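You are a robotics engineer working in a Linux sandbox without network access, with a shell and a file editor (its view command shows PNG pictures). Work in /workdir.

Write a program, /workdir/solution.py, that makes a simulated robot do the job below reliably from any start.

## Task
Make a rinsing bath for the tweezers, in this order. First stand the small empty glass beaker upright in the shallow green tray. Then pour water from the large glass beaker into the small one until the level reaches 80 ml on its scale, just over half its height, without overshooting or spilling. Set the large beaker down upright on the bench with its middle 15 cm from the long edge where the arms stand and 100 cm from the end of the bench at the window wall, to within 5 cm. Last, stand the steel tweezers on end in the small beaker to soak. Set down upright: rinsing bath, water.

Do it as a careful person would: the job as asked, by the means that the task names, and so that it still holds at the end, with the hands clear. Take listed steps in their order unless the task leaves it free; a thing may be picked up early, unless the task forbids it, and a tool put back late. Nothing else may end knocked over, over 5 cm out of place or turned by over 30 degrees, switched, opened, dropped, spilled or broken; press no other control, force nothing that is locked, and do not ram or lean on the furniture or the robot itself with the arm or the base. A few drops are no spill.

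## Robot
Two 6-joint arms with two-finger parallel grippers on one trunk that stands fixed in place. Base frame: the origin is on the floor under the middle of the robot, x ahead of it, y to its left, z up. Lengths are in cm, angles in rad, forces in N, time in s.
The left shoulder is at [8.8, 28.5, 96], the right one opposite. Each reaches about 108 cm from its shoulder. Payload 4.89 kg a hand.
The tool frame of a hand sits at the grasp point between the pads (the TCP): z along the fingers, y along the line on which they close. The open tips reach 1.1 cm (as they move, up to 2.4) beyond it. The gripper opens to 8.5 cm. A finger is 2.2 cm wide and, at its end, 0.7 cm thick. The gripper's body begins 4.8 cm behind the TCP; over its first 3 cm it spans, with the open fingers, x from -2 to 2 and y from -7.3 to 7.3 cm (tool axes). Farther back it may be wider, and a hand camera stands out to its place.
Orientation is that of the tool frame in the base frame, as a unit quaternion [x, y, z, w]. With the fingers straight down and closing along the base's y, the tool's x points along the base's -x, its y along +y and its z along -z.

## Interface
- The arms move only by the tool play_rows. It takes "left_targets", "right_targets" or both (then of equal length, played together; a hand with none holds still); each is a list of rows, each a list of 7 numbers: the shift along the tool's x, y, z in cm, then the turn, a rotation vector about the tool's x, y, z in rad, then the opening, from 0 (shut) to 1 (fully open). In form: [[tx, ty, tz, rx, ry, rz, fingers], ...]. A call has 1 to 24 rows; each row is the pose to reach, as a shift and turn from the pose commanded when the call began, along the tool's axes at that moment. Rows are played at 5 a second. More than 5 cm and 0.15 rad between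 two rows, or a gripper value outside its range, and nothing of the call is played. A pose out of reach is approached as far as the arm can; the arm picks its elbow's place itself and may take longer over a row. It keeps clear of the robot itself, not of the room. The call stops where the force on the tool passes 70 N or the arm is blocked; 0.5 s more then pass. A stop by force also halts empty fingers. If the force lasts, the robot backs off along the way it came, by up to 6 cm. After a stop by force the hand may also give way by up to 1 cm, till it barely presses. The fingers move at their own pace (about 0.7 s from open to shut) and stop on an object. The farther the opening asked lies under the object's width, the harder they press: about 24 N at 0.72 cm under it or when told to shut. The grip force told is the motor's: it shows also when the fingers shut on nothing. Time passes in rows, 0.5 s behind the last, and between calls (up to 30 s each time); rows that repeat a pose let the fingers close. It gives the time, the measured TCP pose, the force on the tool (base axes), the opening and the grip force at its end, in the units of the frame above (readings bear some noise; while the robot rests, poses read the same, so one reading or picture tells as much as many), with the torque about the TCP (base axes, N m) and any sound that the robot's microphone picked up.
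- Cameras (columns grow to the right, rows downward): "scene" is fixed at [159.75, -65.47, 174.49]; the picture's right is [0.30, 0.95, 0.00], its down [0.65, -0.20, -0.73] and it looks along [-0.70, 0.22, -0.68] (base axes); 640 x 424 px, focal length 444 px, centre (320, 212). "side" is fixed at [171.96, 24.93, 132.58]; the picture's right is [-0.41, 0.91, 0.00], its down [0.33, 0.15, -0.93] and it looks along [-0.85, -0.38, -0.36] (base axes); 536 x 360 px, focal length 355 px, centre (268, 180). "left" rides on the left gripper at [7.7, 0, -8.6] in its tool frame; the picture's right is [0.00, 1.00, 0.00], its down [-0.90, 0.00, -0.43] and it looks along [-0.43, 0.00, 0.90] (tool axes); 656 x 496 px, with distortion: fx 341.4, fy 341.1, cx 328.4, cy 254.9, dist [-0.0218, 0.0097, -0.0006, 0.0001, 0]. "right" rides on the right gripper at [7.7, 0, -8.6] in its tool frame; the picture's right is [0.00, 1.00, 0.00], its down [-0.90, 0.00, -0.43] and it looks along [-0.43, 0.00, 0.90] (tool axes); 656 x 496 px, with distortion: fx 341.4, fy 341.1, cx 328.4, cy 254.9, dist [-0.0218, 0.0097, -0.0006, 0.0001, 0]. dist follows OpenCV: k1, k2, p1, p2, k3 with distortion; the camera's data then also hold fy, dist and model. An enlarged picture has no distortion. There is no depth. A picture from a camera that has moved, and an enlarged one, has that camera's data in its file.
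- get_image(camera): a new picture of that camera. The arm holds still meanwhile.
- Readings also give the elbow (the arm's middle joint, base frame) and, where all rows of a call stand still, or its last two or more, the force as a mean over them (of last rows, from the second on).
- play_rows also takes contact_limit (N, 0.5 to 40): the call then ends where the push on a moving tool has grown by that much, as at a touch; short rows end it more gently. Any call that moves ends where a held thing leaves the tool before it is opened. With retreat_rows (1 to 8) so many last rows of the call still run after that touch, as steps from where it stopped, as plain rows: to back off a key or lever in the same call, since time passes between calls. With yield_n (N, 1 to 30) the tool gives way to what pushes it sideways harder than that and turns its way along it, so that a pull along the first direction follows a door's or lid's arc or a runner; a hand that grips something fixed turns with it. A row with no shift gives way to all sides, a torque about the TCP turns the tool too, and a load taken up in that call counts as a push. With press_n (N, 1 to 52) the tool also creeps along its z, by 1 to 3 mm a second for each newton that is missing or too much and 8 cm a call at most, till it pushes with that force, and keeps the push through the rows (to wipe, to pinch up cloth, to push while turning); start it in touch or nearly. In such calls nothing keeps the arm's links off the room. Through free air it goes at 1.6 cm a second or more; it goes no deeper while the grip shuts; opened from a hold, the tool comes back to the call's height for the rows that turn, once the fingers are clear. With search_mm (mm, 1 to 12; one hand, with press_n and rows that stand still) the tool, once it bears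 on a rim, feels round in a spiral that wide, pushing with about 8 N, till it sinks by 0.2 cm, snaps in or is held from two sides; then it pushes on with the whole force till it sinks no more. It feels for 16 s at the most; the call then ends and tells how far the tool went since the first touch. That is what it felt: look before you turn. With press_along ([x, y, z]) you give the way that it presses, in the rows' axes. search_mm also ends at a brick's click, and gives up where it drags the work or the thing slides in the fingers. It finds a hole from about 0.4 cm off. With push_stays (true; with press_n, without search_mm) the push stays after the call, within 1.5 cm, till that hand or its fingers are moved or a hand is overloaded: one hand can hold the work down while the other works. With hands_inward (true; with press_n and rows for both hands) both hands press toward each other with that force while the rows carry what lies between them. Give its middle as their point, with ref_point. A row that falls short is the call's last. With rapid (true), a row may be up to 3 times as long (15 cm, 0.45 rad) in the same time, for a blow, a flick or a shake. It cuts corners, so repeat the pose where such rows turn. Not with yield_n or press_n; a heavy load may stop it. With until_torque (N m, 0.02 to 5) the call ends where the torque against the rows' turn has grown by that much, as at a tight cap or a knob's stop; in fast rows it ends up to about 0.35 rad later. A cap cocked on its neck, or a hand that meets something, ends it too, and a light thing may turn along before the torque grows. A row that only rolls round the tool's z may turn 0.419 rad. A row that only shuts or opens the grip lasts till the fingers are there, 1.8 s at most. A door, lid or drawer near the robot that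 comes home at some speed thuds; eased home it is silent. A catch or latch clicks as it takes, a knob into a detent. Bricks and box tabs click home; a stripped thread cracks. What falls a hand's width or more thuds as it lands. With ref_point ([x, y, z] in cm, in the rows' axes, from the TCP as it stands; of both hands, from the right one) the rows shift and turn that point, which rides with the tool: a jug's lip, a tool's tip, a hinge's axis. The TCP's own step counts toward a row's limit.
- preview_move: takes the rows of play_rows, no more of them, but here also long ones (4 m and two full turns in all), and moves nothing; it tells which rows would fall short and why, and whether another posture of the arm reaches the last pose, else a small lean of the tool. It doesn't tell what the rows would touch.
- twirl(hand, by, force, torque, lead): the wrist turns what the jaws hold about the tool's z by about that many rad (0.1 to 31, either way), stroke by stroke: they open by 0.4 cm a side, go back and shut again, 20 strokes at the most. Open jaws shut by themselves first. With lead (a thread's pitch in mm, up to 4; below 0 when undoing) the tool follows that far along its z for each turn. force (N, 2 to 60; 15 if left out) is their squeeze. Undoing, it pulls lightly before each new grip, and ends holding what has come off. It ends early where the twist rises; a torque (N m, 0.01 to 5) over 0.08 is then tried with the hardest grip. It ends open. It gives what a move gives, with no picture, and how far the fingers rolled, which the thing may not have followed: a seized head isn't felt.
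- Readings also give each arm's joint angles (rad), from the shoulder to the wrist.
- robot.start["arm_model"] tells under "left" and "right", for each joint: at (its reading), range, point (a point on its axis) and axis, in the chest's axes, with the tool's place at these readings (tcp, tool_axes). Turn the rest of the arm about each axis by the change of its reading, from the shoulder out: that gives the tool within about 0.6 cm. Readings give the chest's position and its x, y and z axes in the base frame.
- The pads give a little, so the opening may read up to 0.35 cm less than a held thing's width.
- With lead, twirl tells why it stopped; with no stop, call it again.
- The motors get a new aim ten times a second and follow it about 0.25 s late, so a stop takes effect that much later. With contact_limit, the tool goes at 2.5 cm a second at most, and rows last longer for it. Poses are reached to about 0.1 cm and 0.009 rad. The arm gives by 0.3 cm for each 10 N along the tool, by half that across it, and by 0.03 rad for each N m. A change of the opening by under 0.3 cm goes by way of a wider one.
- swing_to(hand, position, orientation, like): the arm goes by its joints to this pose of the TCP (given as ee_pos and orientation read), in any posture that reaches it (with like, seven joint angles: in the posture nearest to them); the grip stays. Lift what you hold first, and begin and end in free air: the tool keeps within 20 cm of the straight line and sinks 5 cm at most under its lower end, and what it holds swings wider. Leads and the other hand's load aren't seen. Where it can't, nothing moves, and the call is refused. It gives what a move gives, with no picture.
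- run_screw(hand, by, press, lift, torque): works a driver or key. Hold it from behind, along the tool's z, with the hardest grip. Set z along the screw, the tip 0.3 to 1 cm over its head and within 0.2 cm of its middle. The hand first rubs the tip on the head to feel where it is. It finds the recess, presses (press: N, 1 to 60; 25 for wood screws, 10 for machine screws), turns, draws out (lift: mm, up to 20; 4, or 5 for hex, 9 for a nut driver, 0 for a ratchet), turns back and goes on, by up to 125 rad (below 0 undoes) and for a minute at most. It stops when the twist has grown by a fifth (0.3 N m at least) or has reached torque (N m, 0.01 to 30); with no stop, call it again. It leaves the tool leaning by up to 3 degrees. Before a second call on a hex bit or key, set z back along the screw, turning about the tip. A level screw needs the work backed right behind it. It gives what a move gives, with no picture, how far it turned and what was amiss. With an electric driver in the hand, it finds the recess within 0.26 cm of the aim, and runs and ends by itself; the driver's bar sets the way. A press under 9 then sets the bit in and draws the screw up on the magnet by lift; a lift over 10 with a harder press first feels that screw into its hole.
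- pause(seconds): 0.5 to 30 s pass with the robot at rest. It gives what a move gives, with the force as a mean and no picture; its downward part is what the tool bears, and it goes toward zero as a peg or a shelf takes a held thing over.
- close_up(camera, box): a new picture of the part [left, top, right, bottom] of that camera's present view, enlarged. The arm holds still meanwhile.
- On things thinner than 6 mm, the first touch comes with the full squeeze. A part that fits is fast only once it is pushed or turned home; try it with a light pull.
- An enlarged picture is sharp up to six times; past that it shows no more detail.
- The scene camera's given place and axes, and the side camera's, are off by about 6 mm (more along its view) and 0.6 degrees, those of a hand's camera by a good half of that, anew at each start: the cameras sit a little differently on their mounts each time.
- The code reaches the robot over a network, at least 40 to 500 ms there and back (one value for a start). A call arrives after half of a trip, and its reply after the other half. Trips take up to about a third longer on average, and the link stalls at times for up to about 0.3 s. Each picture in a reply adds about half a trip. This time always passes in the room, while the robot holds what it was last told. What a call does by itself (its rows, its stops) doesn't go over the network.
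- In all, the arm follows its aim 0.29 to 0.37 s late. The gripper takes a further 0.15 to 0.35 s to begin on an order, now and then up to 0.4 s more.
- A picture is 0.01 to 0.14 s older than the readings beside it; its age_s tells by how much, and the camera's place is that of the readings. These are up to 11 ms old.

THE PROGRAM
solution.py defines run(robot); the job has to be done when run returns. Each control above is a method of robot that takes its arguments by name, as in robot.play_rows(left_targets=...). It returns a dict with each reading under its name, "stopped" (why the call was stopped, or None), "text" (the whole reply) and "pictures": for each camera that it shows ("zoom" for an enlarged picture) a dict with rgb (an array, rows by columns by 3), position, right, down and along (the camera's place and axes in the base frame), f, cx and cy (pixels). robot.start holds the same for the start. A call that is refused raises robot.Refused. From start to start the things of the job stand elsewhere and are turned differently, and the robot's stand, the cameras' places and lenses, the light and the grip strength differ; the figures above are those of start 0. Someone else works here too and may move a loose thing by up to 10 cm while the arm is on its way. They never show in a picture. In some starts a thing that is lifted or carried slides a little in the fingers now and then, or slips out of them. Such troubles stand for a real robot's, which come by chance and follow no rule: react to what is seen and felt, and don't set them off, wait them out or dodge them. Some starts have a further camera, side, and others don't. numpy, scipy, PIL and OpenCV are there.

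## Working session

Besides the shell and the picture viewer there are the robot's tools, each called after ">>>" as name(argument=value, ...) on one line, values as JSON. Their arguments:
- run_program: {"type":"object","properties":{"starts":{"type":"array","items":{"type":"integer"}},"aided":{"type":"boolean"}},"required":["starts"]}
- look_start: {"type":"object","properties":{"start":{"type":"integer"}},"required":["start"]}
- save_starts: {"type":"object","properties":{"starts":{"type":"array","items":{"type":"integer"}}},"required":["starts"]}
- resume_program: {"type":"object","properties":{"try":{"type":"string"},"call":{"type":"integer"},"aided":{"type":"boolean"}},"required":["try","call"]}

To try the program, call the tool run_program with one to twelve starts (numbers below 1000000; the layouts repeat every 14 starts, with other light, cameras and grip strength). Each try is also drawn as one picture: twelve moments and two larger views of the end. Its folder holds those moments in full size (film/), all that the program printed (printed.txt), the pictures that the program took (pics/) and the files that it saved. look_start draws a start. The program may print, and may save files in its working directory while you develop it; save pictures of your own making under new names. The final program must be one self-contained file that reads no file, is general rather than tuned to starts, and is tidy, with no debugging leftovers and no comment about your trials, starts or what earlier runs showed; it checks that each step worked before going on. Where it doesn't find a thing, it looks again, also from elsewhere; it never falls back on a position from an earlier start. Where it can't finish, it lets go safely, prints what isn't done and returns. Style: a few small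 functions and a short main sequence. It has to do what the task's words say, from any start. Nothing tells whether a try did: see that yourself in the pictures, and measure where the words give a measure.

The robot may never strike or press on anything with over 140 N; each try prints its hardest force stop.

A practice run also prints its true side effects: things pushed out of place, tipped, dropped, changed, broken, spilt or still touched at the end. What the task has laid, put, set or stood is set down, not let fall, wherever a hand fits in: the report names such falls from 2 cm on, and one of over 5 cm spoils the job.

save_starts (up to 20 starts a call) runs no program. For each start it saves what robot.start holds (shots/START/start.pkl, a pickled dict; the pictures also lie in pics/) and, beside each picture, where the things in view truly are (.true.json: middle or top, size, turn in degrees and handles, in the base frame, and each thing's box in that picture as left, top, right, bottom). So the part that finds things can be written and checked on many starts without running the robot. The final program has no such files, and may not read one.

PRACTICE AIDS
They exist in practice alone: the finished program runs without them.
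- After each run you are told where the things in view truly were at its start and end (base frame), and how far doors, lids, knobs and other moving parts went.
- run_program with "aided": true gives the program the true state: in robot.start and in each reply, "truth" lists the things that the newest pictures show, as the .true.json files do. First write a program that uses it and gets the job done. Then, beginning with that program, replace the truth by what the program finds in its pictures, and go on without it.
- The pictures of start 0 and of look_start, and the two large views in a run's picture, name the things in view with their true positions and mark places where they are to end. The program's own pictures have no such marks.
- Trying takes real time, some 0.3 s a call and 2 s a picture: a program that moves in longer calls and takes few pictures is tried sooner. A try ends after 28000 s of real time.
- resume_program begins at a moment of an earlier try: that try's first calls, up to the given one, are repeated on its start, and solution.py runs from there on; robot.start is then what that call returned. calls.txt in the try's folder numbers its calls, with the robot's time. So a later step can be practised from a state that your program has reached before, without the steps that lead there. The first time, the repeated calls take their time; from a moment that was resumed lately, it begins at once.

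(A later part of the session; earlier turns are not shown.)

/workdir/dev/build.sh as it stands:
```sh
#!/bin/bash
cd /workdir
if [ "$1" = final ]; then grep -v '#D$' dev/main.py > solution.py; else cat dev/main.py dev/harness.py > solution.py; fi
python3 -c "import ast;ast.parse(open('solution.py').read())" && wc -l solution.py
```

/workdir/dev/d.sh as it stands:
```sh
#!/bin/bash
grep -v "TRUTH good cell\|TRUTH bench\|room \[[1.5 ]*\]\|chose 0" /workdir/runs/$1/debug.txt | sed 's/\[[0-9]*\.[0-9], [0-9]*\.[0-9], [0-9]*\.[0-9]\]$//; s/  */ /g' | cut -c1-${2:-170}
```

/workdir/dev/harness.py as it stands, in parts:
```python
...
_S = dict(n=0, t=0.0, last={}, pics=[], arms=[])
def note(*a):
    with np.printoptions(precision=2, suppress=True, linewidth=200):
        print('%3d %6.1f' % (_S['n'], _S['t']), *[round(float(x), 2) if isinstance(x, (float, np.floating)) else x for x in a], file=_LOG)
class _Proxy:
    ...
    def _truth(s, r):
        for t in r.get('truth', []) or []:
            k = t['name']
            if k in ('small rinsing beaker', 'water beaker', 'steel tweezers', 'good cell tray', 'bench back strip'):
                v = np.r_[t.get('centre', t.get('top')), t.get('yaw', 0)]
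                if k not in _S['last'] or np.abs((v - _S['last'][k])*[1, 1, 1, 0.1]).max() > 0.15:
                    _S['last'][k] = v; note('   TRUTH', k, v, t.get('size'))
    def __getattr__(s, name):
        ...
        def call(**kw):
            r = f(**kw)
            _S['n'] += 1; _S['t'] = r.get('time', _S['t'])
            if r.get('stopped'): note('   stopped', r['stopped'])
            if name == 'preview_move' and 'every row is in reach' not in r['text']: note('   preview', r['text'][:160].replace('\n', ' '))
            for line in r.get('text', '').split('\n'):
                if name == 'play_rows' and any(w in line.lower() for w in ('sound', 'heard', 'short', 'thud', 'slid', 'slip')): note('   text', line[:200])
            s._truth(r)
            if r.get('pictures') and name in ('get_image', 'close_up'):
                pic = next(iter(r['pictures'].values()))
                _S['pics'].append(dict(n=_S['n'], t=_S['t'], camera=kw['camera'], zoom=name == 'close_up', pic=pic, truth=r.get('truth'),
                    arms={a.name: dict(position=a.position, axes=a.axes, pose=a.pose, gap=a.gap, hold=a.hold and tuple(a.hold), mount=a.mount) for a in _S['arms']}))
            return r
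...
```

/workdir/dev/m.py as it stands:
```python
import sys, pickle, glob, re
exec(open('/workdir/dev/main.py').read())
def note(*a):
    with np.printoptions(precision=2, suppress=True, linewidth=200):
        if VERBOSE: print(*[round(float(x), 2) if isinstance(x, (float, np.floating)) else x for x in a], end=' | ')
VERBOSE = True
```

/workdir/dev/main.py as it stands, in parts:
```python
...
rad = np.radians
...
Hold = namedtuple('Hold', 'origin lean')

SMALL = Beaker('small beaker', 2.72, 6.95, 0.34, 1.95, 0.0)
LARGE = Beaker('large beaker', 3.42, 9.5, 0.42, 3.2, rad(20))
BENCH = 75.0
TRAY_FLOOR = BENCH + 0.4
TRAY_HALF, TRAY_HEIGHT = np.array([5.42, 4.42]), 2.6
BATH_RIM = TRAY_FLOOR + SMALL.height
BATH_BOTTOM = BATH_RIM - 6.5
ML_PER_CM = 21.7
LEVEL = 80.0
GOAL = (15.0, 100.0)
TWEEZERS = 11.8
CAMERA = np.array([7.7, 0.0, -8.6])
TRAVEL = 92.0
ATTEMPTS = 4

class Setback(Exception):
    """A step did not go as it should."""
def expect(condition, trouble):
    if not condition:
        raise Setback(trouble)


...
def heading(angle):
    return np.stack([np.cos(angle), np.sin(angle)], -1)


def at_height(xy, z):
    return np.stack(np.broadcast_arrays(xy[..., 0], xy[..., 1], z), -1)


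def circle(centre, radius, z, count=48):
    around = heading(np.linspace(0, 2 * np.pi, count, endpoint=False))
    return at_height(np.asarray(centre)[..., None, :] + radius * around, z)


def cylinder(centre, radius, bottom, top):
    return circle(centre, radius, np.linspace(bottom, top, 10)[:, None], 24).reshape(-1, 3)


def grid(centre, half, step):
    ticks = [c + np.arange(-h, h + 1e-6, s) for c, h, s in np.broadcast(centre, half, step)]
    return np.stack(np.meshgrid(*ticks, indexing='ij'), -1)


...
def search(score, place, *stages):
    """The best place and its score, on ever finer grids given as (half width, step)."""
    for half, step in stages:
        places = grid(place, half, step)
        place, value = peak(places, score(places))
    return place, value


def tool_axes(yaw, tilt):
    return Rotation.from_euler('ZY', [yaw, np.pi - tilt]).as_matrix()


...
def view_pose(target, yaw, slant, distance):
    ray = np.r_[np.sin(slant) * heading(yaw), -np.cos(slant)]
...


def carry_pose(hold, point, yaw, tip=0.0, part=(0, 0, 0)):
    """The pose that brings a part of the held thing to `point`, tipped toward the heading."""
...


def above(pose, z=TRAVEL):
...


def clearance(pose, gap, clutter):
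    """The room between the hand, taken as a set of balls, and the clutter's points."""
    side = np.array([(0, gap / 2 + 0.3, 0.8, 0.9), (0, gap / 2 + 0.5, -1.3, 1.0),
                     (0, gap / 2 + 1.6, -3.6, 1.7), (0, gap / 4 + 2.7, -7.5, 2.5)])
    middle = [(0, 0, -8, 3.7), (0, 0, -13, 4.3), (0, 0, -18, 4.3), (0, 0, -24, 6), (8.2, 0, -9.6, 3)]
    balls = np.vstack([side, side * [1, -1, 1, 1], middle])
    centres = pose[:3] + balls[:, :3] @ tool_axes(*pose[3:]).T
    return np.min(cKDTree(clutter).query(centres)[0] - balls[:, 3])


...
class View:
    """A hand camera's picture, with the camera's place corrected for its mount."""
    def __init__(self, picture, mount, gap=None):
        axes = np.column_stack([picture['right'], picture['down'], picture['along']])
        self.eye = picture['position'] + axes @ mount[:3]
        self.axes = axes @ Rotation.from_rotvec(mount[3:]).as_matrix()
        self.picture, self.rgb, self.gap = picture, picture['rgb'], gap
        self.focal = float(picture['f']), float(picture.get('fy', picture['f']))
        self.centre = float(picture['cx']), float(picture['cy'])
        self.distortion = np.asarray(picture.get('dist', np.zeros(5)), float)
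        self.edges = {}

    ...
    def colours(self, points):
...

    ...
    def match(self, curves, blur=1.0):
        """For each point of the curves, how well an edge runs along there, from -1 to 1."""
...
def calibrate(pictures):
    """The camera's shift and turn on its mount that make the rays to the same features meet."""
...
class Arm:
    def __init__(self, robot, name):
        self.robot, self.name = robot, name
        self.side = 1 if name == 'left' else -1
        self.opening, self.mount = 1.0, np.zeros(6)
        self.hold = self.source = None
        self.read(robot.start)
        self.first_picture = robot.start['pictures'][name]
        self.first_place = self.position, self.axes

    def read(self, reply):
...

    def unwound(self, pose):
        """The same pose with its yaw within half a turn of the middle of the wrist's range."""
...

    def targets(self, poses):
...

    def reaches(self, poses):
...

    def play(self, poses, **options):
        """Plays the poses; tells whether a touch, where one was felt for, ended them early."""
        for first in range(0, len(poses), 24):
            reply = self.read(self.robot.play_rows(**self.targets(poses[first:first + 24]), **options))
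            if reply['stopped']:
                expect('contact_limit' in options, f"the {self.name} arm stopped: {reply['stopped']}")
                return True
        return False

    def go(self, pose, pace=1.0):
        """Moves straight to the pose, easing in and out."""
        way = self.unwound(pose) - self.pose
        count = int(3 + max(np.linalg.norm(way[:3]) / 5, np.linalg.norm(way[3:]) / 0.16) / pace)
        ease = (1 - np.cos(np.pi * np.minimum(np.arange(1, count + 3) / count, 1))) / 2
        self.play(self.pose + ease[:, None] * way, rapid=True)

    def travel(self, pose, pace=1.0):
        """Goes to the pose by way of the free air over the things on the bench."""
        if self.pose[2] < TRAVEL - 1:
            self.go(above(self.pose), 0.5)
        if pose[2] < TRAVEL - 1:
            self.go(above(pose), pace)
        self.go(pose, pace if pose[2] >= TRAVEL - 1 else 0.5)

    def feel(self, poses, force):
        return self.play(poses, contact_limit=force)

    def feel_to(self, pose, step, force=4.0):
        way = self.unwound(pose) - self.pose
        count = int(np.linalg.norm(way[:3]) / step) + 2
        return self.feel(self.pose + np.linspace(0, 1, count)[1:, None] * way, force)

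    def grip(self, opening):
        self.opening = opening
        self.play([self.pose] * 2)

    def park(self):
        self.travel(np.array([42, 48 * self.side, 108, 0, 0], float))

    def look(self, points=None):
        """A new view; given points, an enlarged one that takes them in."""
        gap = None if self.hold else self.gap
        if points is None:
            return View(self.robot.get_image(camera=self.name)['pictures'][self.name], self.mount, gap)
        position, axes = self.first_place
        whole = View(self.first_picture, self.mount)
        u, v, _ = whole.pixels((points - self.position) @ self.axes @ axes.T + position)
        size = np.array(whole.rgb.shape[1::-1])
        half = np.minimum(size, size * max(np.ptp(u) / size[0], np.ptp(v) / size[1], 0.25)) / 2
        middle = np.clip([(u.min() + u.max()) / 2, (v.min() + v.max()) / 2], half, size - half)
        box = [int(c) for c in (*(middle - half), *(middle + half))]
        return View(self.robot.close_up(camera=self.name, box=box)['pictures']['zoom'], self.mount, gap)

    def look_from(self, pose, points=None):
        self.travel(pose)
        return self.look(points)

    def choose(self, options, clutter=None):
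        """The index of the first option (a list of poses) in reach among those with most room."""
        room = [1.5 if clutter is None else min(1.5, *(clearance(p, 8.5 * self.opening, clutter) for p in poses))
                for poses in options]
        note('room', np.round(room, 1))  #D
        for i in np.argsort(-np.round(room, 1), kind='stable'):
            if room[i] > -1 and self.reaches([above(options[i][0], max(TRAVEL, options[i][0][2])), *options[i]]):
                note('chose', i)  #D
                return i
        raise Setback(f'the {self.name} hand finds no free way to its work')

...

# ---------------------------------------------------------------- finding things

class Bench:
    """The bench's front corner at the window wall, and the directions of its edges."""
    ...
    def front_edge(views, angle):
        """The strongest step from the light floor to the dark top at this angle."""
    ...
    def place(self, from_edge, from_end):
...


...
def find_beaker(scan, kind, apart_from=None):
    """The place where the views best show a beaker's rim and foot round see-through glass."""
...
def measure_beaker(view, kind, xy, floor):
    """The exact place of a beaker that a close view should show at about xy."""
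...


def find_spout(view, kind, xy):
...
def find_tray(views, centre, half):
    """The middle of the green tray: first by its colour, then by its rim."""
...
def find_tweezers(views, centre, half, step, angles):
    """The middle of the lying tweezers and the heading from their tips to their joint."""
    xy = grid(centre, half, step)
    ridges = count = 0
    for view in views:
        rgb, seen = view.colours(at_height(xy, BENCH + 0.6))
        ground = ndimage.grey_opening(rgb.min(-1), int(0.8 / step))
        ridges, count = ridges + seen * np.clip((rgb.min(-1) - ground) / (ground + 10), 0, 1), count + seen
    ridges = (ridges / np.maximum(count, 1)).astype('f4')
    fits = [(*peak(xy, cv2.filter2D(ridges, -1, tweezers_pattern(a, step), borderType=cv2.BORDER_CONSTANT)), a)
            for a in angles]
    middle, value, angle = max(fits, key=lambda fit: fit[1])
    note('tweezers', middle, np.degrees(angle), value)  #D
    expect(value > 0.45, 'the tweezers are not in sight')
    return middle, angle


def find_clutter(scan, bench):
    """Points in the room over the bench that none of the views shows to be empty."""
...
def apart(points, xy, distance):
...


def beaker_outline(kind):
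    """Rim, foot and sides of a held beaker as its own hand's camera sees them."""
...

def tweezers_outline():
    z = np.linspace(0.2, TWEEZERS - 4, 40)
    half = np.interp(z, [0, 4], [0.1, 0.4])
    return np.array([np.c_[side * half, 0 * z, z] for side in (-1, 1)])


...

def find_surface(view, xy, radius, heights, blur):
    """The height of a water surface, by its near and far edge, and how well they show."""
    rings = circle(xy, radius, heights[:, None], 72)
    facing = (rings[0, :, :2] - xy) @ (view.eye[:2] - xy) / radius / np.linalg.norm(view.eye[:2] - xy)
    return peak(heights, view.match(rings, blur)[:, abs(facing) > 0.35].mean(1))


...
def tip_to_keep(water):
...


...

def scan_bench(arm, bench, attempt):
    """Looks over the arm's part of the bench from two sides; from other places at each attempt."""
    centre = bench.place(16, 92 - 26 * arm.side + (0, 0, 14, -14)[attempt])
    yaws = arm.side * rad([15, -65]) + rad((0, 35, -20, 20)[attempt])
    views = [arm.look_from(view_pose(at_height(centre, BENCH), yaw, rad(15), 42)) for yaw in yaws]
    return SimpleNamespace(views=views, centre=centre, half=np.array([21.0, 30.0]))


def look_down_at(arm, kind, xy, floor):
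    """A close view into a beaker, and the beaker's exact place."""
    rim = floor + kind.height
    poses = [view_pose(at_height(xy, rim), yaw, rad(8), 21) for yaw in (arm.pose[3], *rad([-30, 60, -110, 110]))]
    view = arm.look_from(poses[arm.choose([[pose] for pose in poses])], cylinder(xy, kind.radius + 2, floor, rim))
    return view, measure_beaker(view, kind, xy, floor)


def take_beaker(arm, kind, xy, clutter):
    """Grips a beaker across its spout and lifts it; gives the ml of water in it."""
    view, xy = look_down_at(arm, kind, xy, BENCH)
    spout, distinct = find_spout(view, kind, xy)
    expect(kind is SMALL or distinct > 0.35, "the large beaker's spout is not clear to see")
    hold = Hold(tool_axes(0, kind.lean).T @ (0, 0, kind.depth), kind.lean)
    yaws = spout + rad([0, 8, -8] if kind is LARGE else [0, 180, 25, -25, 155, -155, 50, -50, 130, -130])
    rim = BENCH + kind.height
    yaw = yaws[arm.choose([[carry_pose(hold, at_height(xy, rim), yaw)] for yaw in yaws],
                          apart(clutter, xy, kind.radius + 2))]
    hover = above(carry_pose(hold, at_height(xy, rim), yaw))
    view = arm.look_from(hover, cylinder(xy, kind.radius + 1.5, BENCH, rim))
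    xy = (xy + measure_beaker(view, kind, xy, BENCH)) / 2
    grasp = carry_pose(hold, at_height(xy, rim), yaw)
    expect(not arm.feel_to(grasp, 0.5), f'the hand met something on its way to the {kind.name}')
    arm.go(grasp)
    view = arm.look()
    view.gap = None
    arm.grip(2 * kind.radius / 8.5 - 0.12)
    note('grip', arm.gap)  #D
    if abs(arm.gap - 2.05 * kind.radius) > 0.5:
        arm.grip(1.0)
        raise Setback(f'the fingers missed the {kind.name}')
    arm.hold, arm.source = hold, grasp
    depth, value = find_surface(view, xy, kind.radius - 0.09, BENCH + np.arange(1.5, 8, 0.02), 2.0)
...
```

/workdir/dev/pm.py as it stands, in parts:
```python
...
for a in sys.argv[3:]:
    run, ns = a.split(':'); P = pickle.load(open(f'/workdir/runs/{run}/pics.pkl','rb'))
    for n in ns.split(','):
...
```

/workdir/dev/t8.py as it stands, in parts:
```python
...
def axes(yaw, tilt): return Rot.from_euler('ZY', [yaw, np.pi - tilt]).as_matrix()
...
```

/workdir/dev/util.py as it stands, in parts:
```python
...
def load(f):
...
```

View /workdir/v/a.png

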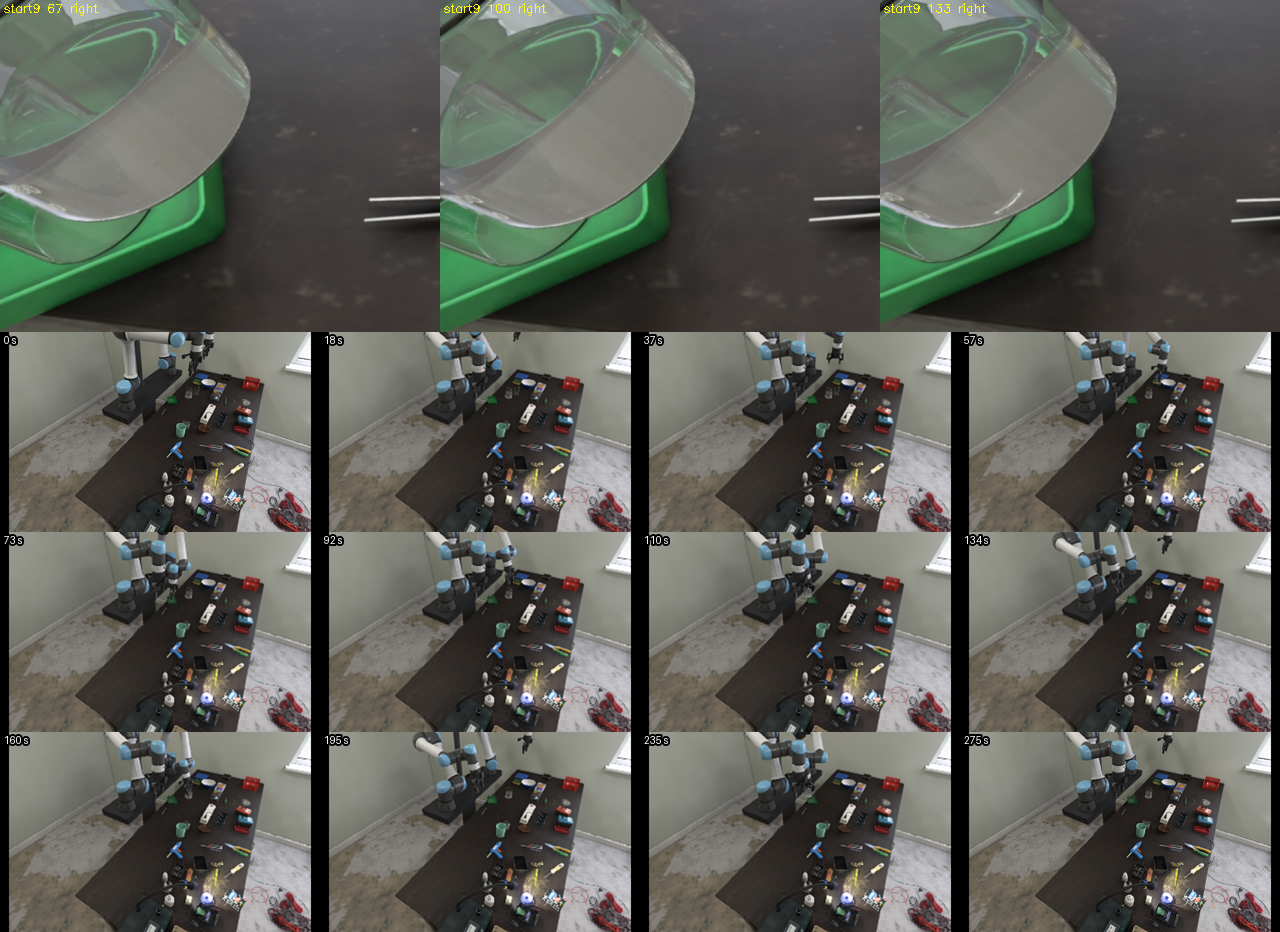

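```bash
cd /workdir
cd dev; cat > t11.py <<'E'
exec(open('m.py').read())
ims=[]
for run,n in (('009_start0',134),('009_start1',150)):
    P=pickle.load(open(f'/workdir/runs/{run}/pics.pkl','rb')); p=[q for q in P if q['n']==n][0]
    v=View(p['pic'],p['arms']['left']['mount']); r=p['arms']['right']; hold=Hold(*r['hold'])
    g=grid([0,6],[1.5,8],0.01)
    loc=np.stack([g[...,0],0*g[...,0],g[...,1]],-1)
    pts=r['position']+(hold.origin+loc@tool_axes(0,hold.lean))@r['axes'].T
    im=v.colours(pts)[0].astype('u1')[...,::-1].copy()
    for z in range(-2,14): cv2.line(im,(int((z+2)*100),0),(int((z+2)*100),20),(0,255,255)); cv2.putText(im,str(z),(int((z+2)*100),32),0,0.4,(0,255,255))
    for x in (-0.4,0,0.4): cv2.line(im,(0,int((x+1.5)*100)),(60,int((x+1.5)*100)),(0,255,255)); cv2.line(im,(1540,int((x+1.5)*100)),(1600,int((x+1.5)*100)),(0,255,255))
    ims.append(im)
cv2.imwrite('/workdir/v/a.png',np.vstack(ims))
E
python3 t11.py
```

```text
(no output)
```

View /workdir/v/a.png

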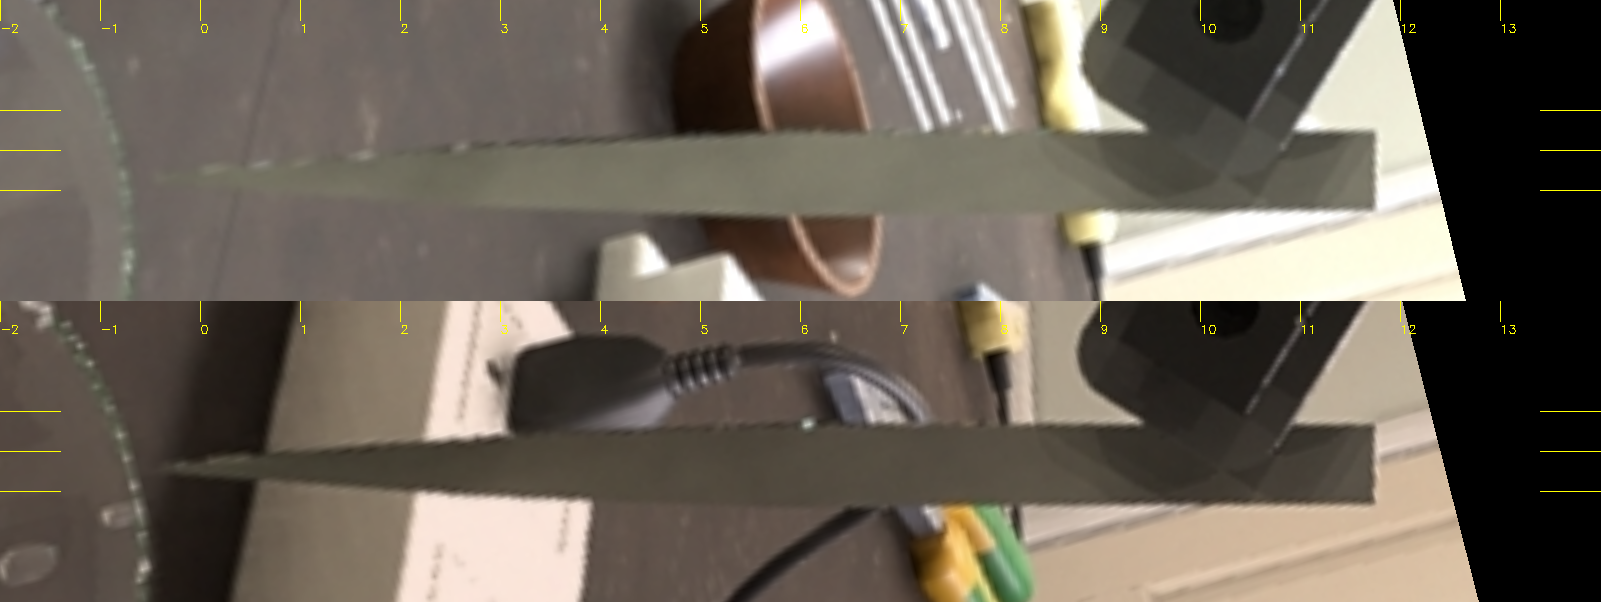

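```bash
cd /workdir/dev; python3 - <<'E'
s=open('main.py').read()
def rep(a,b,cnt=1):
    global s
    assert s.count(a)>=1, a
    s=s.replace(a,b) if cnt==0 else s.replace(a,b,cnt)
def cut(a,b,new):
    global s
    i=s.index(a); j=s.index(b,i) if b else len(s)
    s=s[:i]+new+s[j:]
rep("0.34, 1.95, 0.0)","0.34, 2.6, 0.0)")
rep("TRAVEL = 92.0\nATTEMPTS = 4","FREE_AIR, TRAVEL = 90.5, 93.5\nATTEMPTS = 6")
cut("    def play(self, poses","    def look(self, points",'''    def play(self, poses, **options):
        """Plays the poses; tells whether a touch, where one was felt for, ended them early."""
        for first in range(0, len(poses), 24):
            reply = self.read(self.robot.play_rows(**self.targets(poses[first:first + 24]), **options))
            if self.hold and self.gap < 8.5 * self.opening + 0.12:
                self.hold = None
                raise Setback(f'the load has slipped out of the {self.name} hand')
            if reply['stopped']:
                expect('contact_limit' in options, f"the {self.name} arm stopped: {reply['stopped']}")
                return True
        return False

    def go(self, pose, pace=1.0):
        """Moves straight to the pose, easing in and out."""
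        way = self.unwound(pose) - self.pose
        count = int(3 + max(np.linalg.norm(way[:3]) / 5, np.linalg.norm(way[3:]) / 0.16) / pace)
        self.play(self.pose + eased(count, 2)[:, None] * way, rapid=True)
        expect(np.linalg.norm(self.position - pose[:3]) < 1, f'the {self.name} hand fell short of its aim')

    def travel(self, pose, pace=1.0):
        """Goes to the pose by way of the free air over the things on the bench."""
        if self.pose[2] < FREE_AIR:
            self.go(above(self.pose), 0.4)
        if pose[2] < FREE_AIR:
            self.go(above(pose), pace)
        self.go(pose, 0.5 if pose[2] < FREE_AIR else pace)

    def feel_to(self, pose, step=0.5, force=4.0):
        """Moves slowly toward the pose; tells whether it touched something on the way."""
        way = self.unwound(pose) - self.pose
        count = int(np.linalg.norm(way[:3]) / step) + 2
        return self.play(self.pose + np.linspace(0, 1, count)[1:, None] * way, contact_limit=force)

    def grip(self, gap):
        self.opening = min(gap / 8.5, 1.0)
        self.play([self.pose] * 2)

    def lower(self, pose):
        """Lowers the held thing till it stands, at about that pose."""
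        self.travel(above(pose), 0.5)
        return self.feel_to(above(pose, pose[2] + 1.2)) or self.feel_to(above(pose, pose[2] - 1.5), 0.2)

    def release(self):
        self.hold = None
        self.grip(self.gap + 1.8)

    def park(self):
        self.travel(self.home)
        if self.opening < 1:
            self.grip(8.5)

    def back_off(self):
        """Puts what the hand holds back where it came from, and gets out of the way."""
        if self.hold:
            self.lower(carry_pose(self.hold, *self.source))
            self.release()
        elif self.pose[2] < FREE_AIR:
            self.release()
        self.park()

''')
rep("        self.opening, self.mount = 1.0, np.zeros(6)\n","        self.home = np.array([42, 48 * self.side, 108, 0, 0], float)\n        self.opening, self.mount = 1.0, np.zeros(6)\n")
cut("    def choose(self","# ---------------------------------------------------------------- finding",'''    def choose(self, options, clutter=None, gap=8.5):
        """The index of the first option (a list of poses) in reach among those with most room."""
        room = [1.5 if clutter is None else min(1.5, *(clearance(pose, gap, clutter) for pose in poses))
                for poses in options]
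        note('room', np.round(room, 1))  #D
        for i in np.argsort(-np.round(room, 1), kind='stable'):
            first = options[i][0]
            if room[i] > -1 and self.reaches([first if first[2] > FREE_AIR else above(first), *options[i]]):
                note('chose', i)  #D
                return i
        raise Setback(f'the {self.name} hand finds no free way to its work')

    def go_to_view(self, target, yaws, slant, distance):
        """Points the camera at the target from the first of these sides that is in reach."""
        poses = [view_pose(target, yaw, slant, distance) for yaw in yaws]
        self.travel(poses[self.choose([[pose] for pose in poses])])


''')
cut("    def look_from(self","    def choose(self","")
rep('''def clearance(pose''','''def eased(count, stay=0):
    """Steps from 0 to 1 that start and stop softly, and then stay."""
    return (1 - np.cos(np.pi * np.minimum(np.arange(1, count + stay + 1) / count, 1))) / 2


def clearance(pose''')
cut("def tweezers_outline","def find_surface",'''def tweezers_outline(start, end):
    """The two long edges of the upright tweezers, between these distances from their tips."""
    z = np.linspace(start, end, 40)
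    half = np.interp(z, [0, 2, 3.5, 6], [0.07, 0.25, 0.34, 0.4])
    return np.array([np.c_[side * half, 0 * z, z] for side in (-1, 1)])


def moved(points, shifts):
    """The points tipped about the y axis and shifted, once for each (x, y, z, tip)."""
    x, y, z, tip = (shifts[(..., i) + (None,) * (points.ndim - 1)] for i in range(4))
    ahead, up = points[..., 0], points[..., 2]
    return np.stack([x + np.cos(tip) * ahead + np.sin(tip) * up, y + points[..., 1],
                     z - np.sin(tip) * ahead + np.cos(tip) * up], -1)


def fit_hold(arm, hold, view, outline, play):
    """How a thing sits in the fingers, where it may have turned and slid by up to `play`."""
    upright = tool_axes(0, hold.lean)
    origin = upright @ hold.origin

    def score(shifts):
        curves = arm.position + moved(origin + outline, shifts) @ (upright @ arm.axes.T)
        return view.match(curves, 2.0).mean((-1, -2)) - 0.25 * abs(shifts[..., 3]) - 0.02 * abs(shifts[..., 2])

    shift, value = search(score, [0, 0, -play / 3, 0], ([1.2, 0.15, play * 2 / 3, 0.3], [0.15, 0.15, 0.15, 0.02]),
                          ([0.15, 0.15, 0.15, 0.02], [0.05, 0.05, 0.05, 0.005]))
    note('hold', arm.name, shift[:3], np.degrees(shift[3]), value, 'gap', arm.gap)  #D
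    if np.linalg.norm(shift[[0, 2]]) < 0.4 and abs(shift[3]) < rad(2.5):
        return hold, value
    return Hold(moved(origin, shift) @ upright, hold.lean + shift[3]), value


''')
cut("def scan_bench",None,'''def scan_bench(arm, bench, attempt):
    """Looks over the arm's part of the bench from two sides; from other places at each attempt."""
    centre = bench.place(16, 92 - 26 * arm.side + (0, 0, 0, 14, -14, 0)[attempt])
    scan = SimpleNamespace(views=[], centre=centre, half=np.array([21.0, 30.0]))
    for yaw in arm.side * rad([15, -65]) + rad((0, 0, 35, -20, 20, -35)[attempt]):
        arm.go_to_view(at_height(centre, BENCH), yaw + rad([0, 25, -25, 50, -50]), rad(15), 42)
        scan.views.append(arm.look())
    return scan


def look_down_at(arm, kind, xy, floor):
    """A close view into a beaker, and the beaker's exact place."""
    rim = floor + kind.height
    arm.go_to_view(at_height(xy, rim), [arm.pose[3], *rad([-30, 60, -110, 110])], rad(8), 21)
    view = arm.look(cylinder(xy, kind.radius + 2, floor, rim))
    return view, measure_beaker(view, kind, xy, floor)


def find_bath(arm, scan):
    return look_down_at(arm, SMALL, find_tray(scan.views, scan.centre, scan.half), TRAY_FLOOR)[1]


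def bath_points(bath):
    return np.vstack([cylinder(bath, SMALL.radius, BENCH, BATH_RIM), cylinder(bath, 6.5, BENCH, BENCH + TRAY_HEIGHT)])


def take_beaker(arm, kind, xy, clutter):
    """Grips a beaker across its spout and lifts it; gives the view from just before the grip."""
    view, xy = look_down_at(arm, kind, xy, BENCH)
    spout, distinct = find_spout(view, kind, xy)
    expect(kind is SMALL or distinct > 0.35, "the large beaker's spout is not clear to see")
    hold, rim = Hold(tool_axes(0, kind.lean).T @ (0, 0, kind.depth), kind.lean), BENCH + kind.height
    yaws = spout + rad([0, 8, -8] if kind is LARGE else [0, 180, 25, -25, 155, -155, 50, -50, 130, -130])
    grasps = [carry_pose(hold, at_height(xy, rim), yaw) for yaw in yaws]
    grasp = grasps[arm.choose([[pose] for pose in grasps], apart(clutter, xy, kind.radius + 2))]
    arm.opening = 1.0
    arm.travel(above(grasp))
    expect(not arm.feel_to(above(grasp, rim + 2.8)), f'the hand met something over the {kind.name}')
    grasp[:2] = (xy + measure_beaker(arm.look(cylinder(xy, kind.radius + 1, BENCH, rim)), kind, xy, BENCH)) / 2
    expect(not arm.feel_to(grasp), f'the hand met something beside the {kind.name}')
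    arm.go(grasp)
    view = arm.look(past_fingers=False)
    seen, value = fit_hold(arm, hold, view, beaker_outline(kind), 0.9)
    expect(value > 0.55 and np.linalg.norm(seen.origin - hold.origin) < 0.8, f'the {kind.name} is not between the fingers')
    arm.grip(2 * kind.radius - 1.0)
    expect(abs(arm.gap - 2.05 * kind.radius) < 0.5, f'the fingers missed the {kind.name}')
    arm.hold, arm.source = hold, (at_height(grasp, rim), grasp[3])
    arm.go(above(grasp), 0.3)
    check_grip(arm, kind)
    return view


def follow_slide(arm, kind):
    hold, value = fit_hold(arm, arm.hold, arm.look(past_fingers=False), beaker_outline(kind), 4.5)
    expect(value > 0.5, f'the {kind.name} is not seen in the hand')
    arm.hold = hold


def check_grip(arm, kind):
    """Follows a slide of the beaker in the fingers, and makes sure that the grip is still good."""
    follow_slide(arm, kind)
    ahead, _, depth = tool_axes(0, arm.hold.lean) @ arm.hold.origin
    expect(depth > kind.depth - 1.3 and abs(ahead) < 0.9 and abs(arm.hold.lean - kind.lean) < rad(10),
           f'the {kind.name} has slid in the fingers')


def carry_over(arm, kind, xy, floor, clutter):
    """Carries the beaker over a place, turned so that the hand has room to set it down there."""
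    yaws = arm.pose[3] + rad([0, -30, 30, -60, 60, -90, 90, -120, -150])
    poses = [carry_pose(arm.hold, at_height(xy, floor + kind.height), yaw) for yaw in yaws]
    arm.travel(above(poses[arm.choose([[pose] for pose in poses], clutter)]), 0.5)


def stand_beaker(arm, kind, xy, floor):
    """Lowers the beaker, and lets go once it is felt and seen to stand on that floor."""
    rim, yaw = at_height(xy, floor + kind.height), arm.pose[3]
    follow_slide(arm, kind)
    touched = arm.lower(carry_pose(arm.hold, rim, yaw))
    follow_slide(arm, kind)
    note('set down', touched, arm.pose[2] - carry_pose(arm.hold, rim, yaw)[2])  #D
    expect(touched and arm.pose[2] < carry_pose(arm.hold, rim, yaw)[2] + 0.75, f'the {kind.name} does not stand squarely')
    arm.release()


def pour_pose(hold, bath, yaw, tip):
    """The lip moves in over the bath's middle as the beaker tips; its wall stays off the rim."""
    steep = max(tip, rad(48))
    ahead, rise = (np.interp(tip, [0, rad(48)], ends) for ends in ([-4.35, 0.1], [3.0, 0.0]))
    z = BATH_RIM + (0.4 + 2.95 * np.cos(steep)) / np.sin(steep) + rise
    return carry_pose(hold, at_height(bath + ahead * heading(yaw), z), yaw, tip, (3.9, 0, 0))


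def tip_beaker(arm, bath, yaw, tip, rows, stay=0):
    start = arm.hold.lean - arm.pose[4]
    arm.play([pour_pose(arm.hold, bath, yaw, t) for t in start + eased(rows, stay) * (tip - start)])


def look_at_bath(arm, bath):
    """A close view of the bath from the side, and where its rim shows in it."""
    view = arm.look(cylinder(bath, SMALL.radius + 2, TRAY_FLOOR - 0.5, BATH_RIM + 2))
    xy, value = search(lambda p: view.match(circle(p, SMALL.radius, BATH_RIM, 60), 3.0).mean(-1), bath, (0.9, 0.05))
    note('bath', xy - bath, value)  #D
    expect(value > 0.3, 'the small beaker is not where it was stood')
    return view, xy


def read_level(arm, bath, low, high):
    view, xy = look_at_bath(arm, bath)
    z, value = find_surface(view, xy, 2.58, BATH_BOTTOM + np.arange(low, high, 0.5) / ML_PER_CM, 3.0)
    note('level', (z - BATH_BOTTOM) * ML_PER_CM, value)  #D
    return (z - BATH_BOTTOM) * ML_PER_CM


def fill_bath(left, right, job, yaw, water):
    """Pours briskly, so that nothing runs down the glass, and reads the level after each portion."""
    tip_beaker(left, job.bath, yaw, tip_to_keep(water) - rad(7), 20)
    aim = LEVEL - 13 if job.level < LEVEL - 25 else LEVEL - 4
    tip = tip_to_keep(water - (aim - job.level)) + rad(2.3)
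    for _ in range(6):
        check_grip(left, LARGE)
        look_at_bath(right, job.bath)
        tip_beaker(left, job.bath, yaw, tip, *((16, 8) if aim - job.level > 30 else (8, 10)))
        tip = left.hold.lean - left.pose[4]
        look_at_bath(right, job.bath)  #D
        tip_beaker(left, job.bath, yaw, tip, 1, 3)
        tip_beaker(left, job.bath, yaw, tip - rad(10), 5, 14)
        job.level = read_level(right, job.bath, max(job.level - 3, aim - 35), aim + 25)
        note('portion', np.degrees(tip), aim, job.level, water)  #D
        if job.level > LEVEL - 2.5:
            return
        aim = LEVEL + 0.5
        tip += rad((aim - job.level) / ML_PER_DEGREE)
    raise Setback('the level does not rise')


def take_tweezers(arm, scan, clutter):
    """Pinches the tweezers near their joint as one holds a pencil, with a corner of the pads."""
    middle, yaw = find_tweezers(scan.views, scan.centre, scan.half + 4, 0.15, rad(np.arange(0, 360, 4.0)))
    holds = [Hold(PAD_CORNER + tool_axes(0, lean).T @ (-0.2, 0, 1.5 - TWEEZERS), lean) for lean in rad([60, 68, 75, 82])]

    def grasp(hold):
        return carry_pose(hold, at_height(middle - TWEEZERS / 2 * heading(yaw), BENCH + 0.4), yaw, np.pi / 2)

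    hold = holds[arm.choose([[grasp(hold)] for hold in holds], apart(clutter, middle + 3 * heading(yaw), 3.5), 2.5)]
    arm.opening = 0.3
    arm.travel(above(grasp(hold), FREE_AIR + 0.5))
    for step, height in ((0.1, 3.5), (0.05, 1.0)):
        middle, yaw = find_tweezers([arm.look(circle(middle, 7, BENCH))], middle, 9, step, yaw + rad(np.arange(-6, 6.1)))
        pose = grasp(hold)
        expect(not arm.feel_to(above(pose, pose[2] + height)), 'the hand met something over the tweezers')
    arm.feel_to(above(pose, pose[2] - 0.8), 0.12, 3.0)
    note('touch', arm.pose[2] - pose[2])  #D
    expect(arm.pose[2] < pose[2] + 0.35, 'a finger came down on something')
    arm.go(above(pose, arm.pose[2] + 0.15))
    arm.grip(0.0)
    note('pinch', arm.gap)  #D
    expect(arm.gap > 0.15, 'the fingers missed the tweezers')
    arm.hold, arm.source = hold, (at_height(middle - TWEEZERS / 2 * heading(yaw), BENCH + 0.4), yaw, np.pi / 2)
    arm.go(above(pose), 0.4)
    arm.look()  #D


def dip_pose(hold, bath, yaw, part):
    """The tips go from over the bath's middle (0) to its bottom (1) as the tweezers lean over."""
    ahead, z, tip = (np.interp(part, [0, 0.3, 1, 1.2], values) for values in (
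        [0, 0, -1.5, -1.5], [BATH_RIM + 2.5, BATH_RIM, BATH_BOTTOM, BATH_BOTTOM - 1.5], rad([14, 14, 24, 24])))
    return carry_pose(hold, at_height(bath + ahead * heading(yaw), z), yaw, tip)


def tweezers_in_bath(view, bath, yaw):
    """Whether the view shows the tweezers leaning on the bath's rim, about toward the heading."""
    outlines = moved(tweezers_outline(7.5, TWEEZERS), grid([-2, 0, 0, rad(34)], [0.6, 0.9, 0, rad(10)], [0.1, 0.3, 1, 0.02]))
    foot = at_height(bath, BATH_BOTTOM)
    values = [view.match(foot + outlines @ Rotation.from_euler('z', turn).as_matrix().T, 2.0).mean((-1, -2)).max()
              for turn in yaw + rad(np.arange(-45, 46, 9))]
    note('in bath', np.round(values, 2))  #D
    return max(values) > 0.4


# ---------------------------------------------------------------- the steps

def survey(left, right, job, attempt):
    """Finds the bench, and from the same pictures how the hand cameras sit on their mounts."""
    views = {left: [], right: []}
    for arm in views:
        arm.go_to_view(np.array([47, 38 * arm.side, BENCH]), rad([0, 20, -20]), rad(5 + 5 * attempt), 55)
        views[arm].append(arm.look())
    edge = Bench.front_edge(views[left] + views[right], 0)[1][0]
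    left.go_to_view(np.array([edge + 14, 50, BENCH]), rad([0, -20, 20]), rad(20), 55)
    views[left].append(left.look())
    bench = Bench(views[left] + views[right])
    views[right] += scan_bench(right, bench, attempt).views
    right.park()
    views[left] += scan_bench(left, bench, attempt).views
    for arm in views:
        arm.mount = calibrate([arm.first_picture] + [view.picture for view in views[arm]])
        note('mount', arm.mount)  #D
    job.bench = Bench([View(view.picture, arm.mount, arm.gap) for arm in views for view in views[arm]])
    note('bench', job.bench.corner, job.bench.inward)  #D


def stand_small_beaker(left, right, job, attempt):
    scan = scan_bench(left, job.bench, attempt)
    large = find_beaker(scan, LARGE)
    small, tray = find_beaker(scan, SMALL, large), find_tray(scan.views, scan.centre, scan.half)
    clutter = np.vstack([find_clutter(scan, job.bench), cylinder(large, LARGE.radius, BENCH, BENCH + LARGE.height)])
    take_beaker(left, SMALL, small, clutter)
    carry_over(left, SMALL, tray, TRAY_FLOOR, apart(clutter, tray, 8))
    tray = find_tray([left.look()], tray, 16)
    stand_beaker(left, SMALL, tray, TRAY_FLOOR)
    job.bath = look_down_at(left, SMALL, tray, TRAY_FLOOR)[1]


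def pour_water(left, right, job, attempt):
    scan = scan_bench(left, job.bench, attempt)
    job.bath = bath = find_bath(left, scan) if attempt else job.bath
    job.clutter = np.vstack([apart(find_clutter(scan, job.bench), bath, 8), bath_points(bath)])
    view = take_beaker(left, LARGE, find_beaker(scan, LARGE, bath), job.clutter)
    surface, value = find_surface(view, left.source[0][:2], 3.33, BENCH + np.arange(1.5, 8, 0.02), 2.0)
    note('water', surface - BENCH, value)  #D
    yaws = np.roll(rad([15, 30, 45, 0, 60, 180, 165]), -(attempt // 2))
    right.go_to_view(at_height(bath, BATH_RIM - 2.5), yaws, rad(63), 26)
    yaws = (right.pose[3] + rad([75, 90, 105, 60])) % np.pi
    yaw = yaws[left.choose([[pour_pose(left.hold, bath, yaw, rad(tip)) for tip in (0, 48, 75)] for yaw in yaws])]
    left.travel(above(pour_pose(left.hold, bath, yaw, 0)), 0.5)
    look_at_bath(right, bath)
    check_grip(left, LARGE)
    left.travel(pour_pose(left.hold, bath, yaw, 0))
    try:
        fill_bath(left, right, job, yaw, np.pi * 3.4 ** 2 * (surface - BENCH - 0.2))
    finally:
        if left.hold:
            tip_beaker(left, bath, yaw, 0, 18)
    read_level(right, bath, 50, 110)  #D
    print(f'The level stands at {job.level:.0f} ml.')


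def set_large_beaker_down(left, right, job, attempt):
    if not left.hold:
        take_beaker(left, LARGE, find_beaker(scan_bench(left, job.bench, attempt), LARGE, job.bath), job.clutter)
    if not right.reaches([above(right.pose, max(right.pose[2], TRAVEL)), right.home]):
        left.travel(above(carry_pose(left.hold, *left.source)), 0.5)
    right.park()
    goal = job.bench.place(*GOAL) + (attempt > 1) * 3 * heading(attempt * np.pi / 2)
    from_bath = np.linalg.norm(goal - job.bath)
    goal += (goal - job.bath) / from_bath * np.clip(11.5 - from_bath, 0, 4)
    carry_over(left, LARGE, goal, BENCH, job.clutter)
    stand_beaker(left, LARGE, goal, BENCH)
    left.go(above(left.pose), 0.4)
    job.large = measure_beaker(left.look(cylinder(goal, 5, BENCH, BENCH + LARGE.height)), LARGE, goal, BENCH)
    left.park()


def soak_tweezers(left, right, job, attempt):
    if attempt:
        job.bath = find_bath(left, scan_bench(left, job.bench, attempt))
        left.park()
    bath, scan = job.bath, scan_bench(right, job.bench, attempt)
    clutter = np.vstack([apart(find_clutter(scan, job.bench), bath, 8), bath_points(bath),
                         cylinder(job.large, LARGE.radius, BENCH, BENCH + LARGE.height)])
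    take_tweezers(right, scan, clutter)
    yaws = rad([45, 30, 60, 15, 75, 0, 90, 110, 130])
    yaw = yaws[right.choose([[dip_pose(right.hold, bath, yaw, part) for part in (0, 1)] for yaw in yaws],
                            apart(clutter, bath, 3), 2.0)]
    start = dip_pose(right.hold, bath, yaw, 0)
    right.go(above(right.pose, start[2] + 3), 0.5)
    right.go(above(start, start[2] + 3), 0.6)
    left.go_to_view(at_height(bath, BATH_RIM + 3), yaw + rad([-90, -110, -70, -130, 90, 110]), rad(63), 30)
    look_at_bath(left, bath)
    right.go(start, 0.5)
    region = cylinder(bath, 5, TRAY_FLOOR, BATH_RIM + 13)
    hold, value = fit_hold(right, right.hold, left.look(region), tweezers_outline(0.3, TWEEZERS - 3), 1.35)
    expect(value > 0.35, 'the tweezers are not seen in the hand')
    right.hold = hold
    right.go(dip_pose(hold, bath, yaw, 0))
    touched = right.play([dip_pose(hold, bath, yaw, part) for part in np.r_[0:0.8:0.05, 0.8:1.2:0.017]], contact_limit=2.0)
    short = right.pose[2] - dip_pose(hold, bath, yaw, 1)[2]
    note('dip', touched, short)  #D
    left.look(region)  #D
    if short > 1.8:
        right.go(start, 0.3)
        raise Setback("the tweezers did not reach the bath's bottom")
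    right.release()
    right.go(right.pose - np.r_[9 * right.axes[:, 2], 0, 0], 0.3)
    soaking = tweezers_in_bath(left.look(region), bath, yaw)
    left.park()
    right.park()
    expect(soaking, 'the tweezers are not seen in the bath')


STEPS = [('find the bench', survey),
         ('stand the small beaker in the tray', stand_small_beaker),
         ('pour water up to 80 ml', pour_water),
         ('set the large beaker down in its place', set_large_beaker_down),
         ('stand the tweezers in the bath', soak_tweezers)]


def withdraw(robot, arms):
    """Empties and parks both hands; one that finds the other in its way gets a second turn."""
    for arm in 2 * arms:
        try:
            arm.back_off()
        except (Setback, robot.Refused) as trouble:
            print(f'Backing off: {trouble}.')


def run(robot):
    arms = Arm(robot, 'left'), Arm(robot, 'right')
    job = SimpleNamespace(level=0.0)
    for number, (words, step) in enumerate(STEPS):
        for attempt in range(ATTEMPTS):
            try:
                step(*arms, job, attempt)
                break
            except (Setback, robot.Refused) as trouble:
                print(f'Trying to {words}: {trouble}.')
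                note('SETBACK', trouble)  #D
                withdraw(robot, arms)
        else:
            print('Not done:', '; '.join(words for words, _ in STEPS[number:]) + '.')
            return
    print('The rinsing bath is made.')
''')
rep("ML_PER_CM = 21.7\n","ML_PER_CM, ML_PER_DEGREE = 21.7, 5.5\n")
rep("CAMERA = np.array([7.7, 0.0, -8.6])\n","CAMERA, PAD_CORNER = np.array([7.7, 0.0, -8.6]), np.array([-1.1, 0.0, 2.4])\n")
rep("def look(self, points=None):","def look(self, points=None, past_fingers=True):")
rep("gap = None if self.hold else self.gap","gap = self.gap if past_fingers else None")
open('main.py','w').write(s)
h=open('harness.py').read()
h=h.replace("""                v = np.r_""","""                if k == 'good cell tray' and 'top' not in t: continue
                v = np.r_""").replace("note('   TRUTH', k, v, t.get('size'))","note('   T', k[:5], v, *[(a.name[0], round(float(a.position[2]), 1)) for a in _S['arms'] if a.hold])").replace("note('   stopped', r['stopped'])","note('   stopped', r['stopped'][:90])")
open('harness.py','w').write(h)
E
./build.sh; cat > t12.py <<'E'
exec(open('m.py').read())
def get(run,n):
    P=pickle.load(open(f'/workdir/runs/{run}/pics.pkl','rb')); return [q for q in P if q['n']==n][0]
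for run,n,m,e,bath in (('009_start0',134,142,130,(75.43,1.96)),('009_start1',150,158,146,(53.25,-8.32))):
    p=get(run,n); r=p['arms']['right']; arm=SimpleNamespace(name='right',**r); mount=p['arms']['left']['mount']
    for k in (n,e):
        fit_hold(arm, Hold(*r['hold']), View(get(run,k)['pic'],mount,8.5), tweezers_outline(0.3,TWEEZERS-3),1.35)
    print()
    for k in (m,e): tweezers_in_bath(View(get(run,k)['pic'],mount,8.5), np.array(bath), rad(45))
    print()
for n in (31,35):
    p=get('009_start10',n); r=p['arms']['left']; arm=SimpleNamespace(name='left',**r)
    fit_hold(arm, Hold(*r['hold']), View(p['pic'],r['mount']), beaker_outline(SMALL),4.5)
p=get('009_start0',123); r=p['arms']['right']
find_tweezers([View(p['pic'],r['mount'],2.5)], np.array([65.2,-39.4]), 9, 0.05, rad(np.arange(71,83.)))
E
python3 t12.py
```

```text
918 solution.py
hold right [ 0.25 -0.3   0.6 ] -0.57 0.41 gap 0.34 | hold right [ 0.95  0.   -0.5 ] 4.58 -0.1 gap 0.34 | 
in bath [0.46 0.41 0.51 0.57 0.67 0.75 0.75 0.76 0.76 0.76 0.76] | in bath [-0.02 -0.01  0.02  0.02  0.02  0.02  0.02  0.02  0.04  0.08  0.14] | 
hold right [ 0.2 -0.3  0.5] 0.0 0.55 gap 0.31 | hold right [-0.5 -0.3 -1. ] 14.61 -0.03 gap 0.31 | 
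in bath [0.42 0.55 0.62 0.67 0.7  0.68 0.66 0.66 0.65 0.65 0.65] | in bath [-0.31 -0.29 -0.27 -0.25 -0.18 -0.14 -0.11 -0.1  -0.04  0.02  0.07] | 
hold left [ 0.15  0.   -2.8 ] 0.0 0.71 gap 5.61 | hold left [ 0.3  -0.05 -2.95] 0.0 0.7 gap 5.61 | tweezers [ 65.2  -39.45] 77.0 0.5 | 
```

```bash
cd /workdir/dev; python3 - <<'E'
s=open('main.py').read()
def rep(a,b):
    global s
    assert s.count(a)==1, a
    s=s.replace(a,b)
rep("    ridges = (ridges / np.maximum(count, 1)).astype('f4')\n","    ridges = ndimage.grey_dilation((ridges / np.maximum(count, 1)).astype('f4'), round(0.15 / step))\n")
rep("""    for step, height in ((0.1, 3.5), (0.05, 1.0)):
        middle, yaw = find_tweezers([arm.look(circle(middle, 7, BENCH))], middle, 9, step, yaw""","""    for height in (3.5, 1.0):
        middle, yaw = find_tweezers([arm.look(circle(middle, 7, BENCH))], middle, 9, 0.05, yaw""")
rep("expect(value > 0.35, 'the tweezers are not seen in the hand')","expect(value > 0.2, 'the tweezers are not seen in the hand')")
open('main.py','w').write(s)
E
python3 t12.py | tail -1; ./build.sh; sed -i 's/TRUTH good cell\\|TRUTH bench/T bench/' d.sh
```

```text
hold left [ 0.15  0.   -2.8 ] 0.0 0.71 gap 5.61 | hold left [ 0.3  -0.05 -2.95] 0.0 0.7 gap 5.61 | tweezers [ 65.2  -39.45] 77.0 0.64 | 918 solution.py
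```

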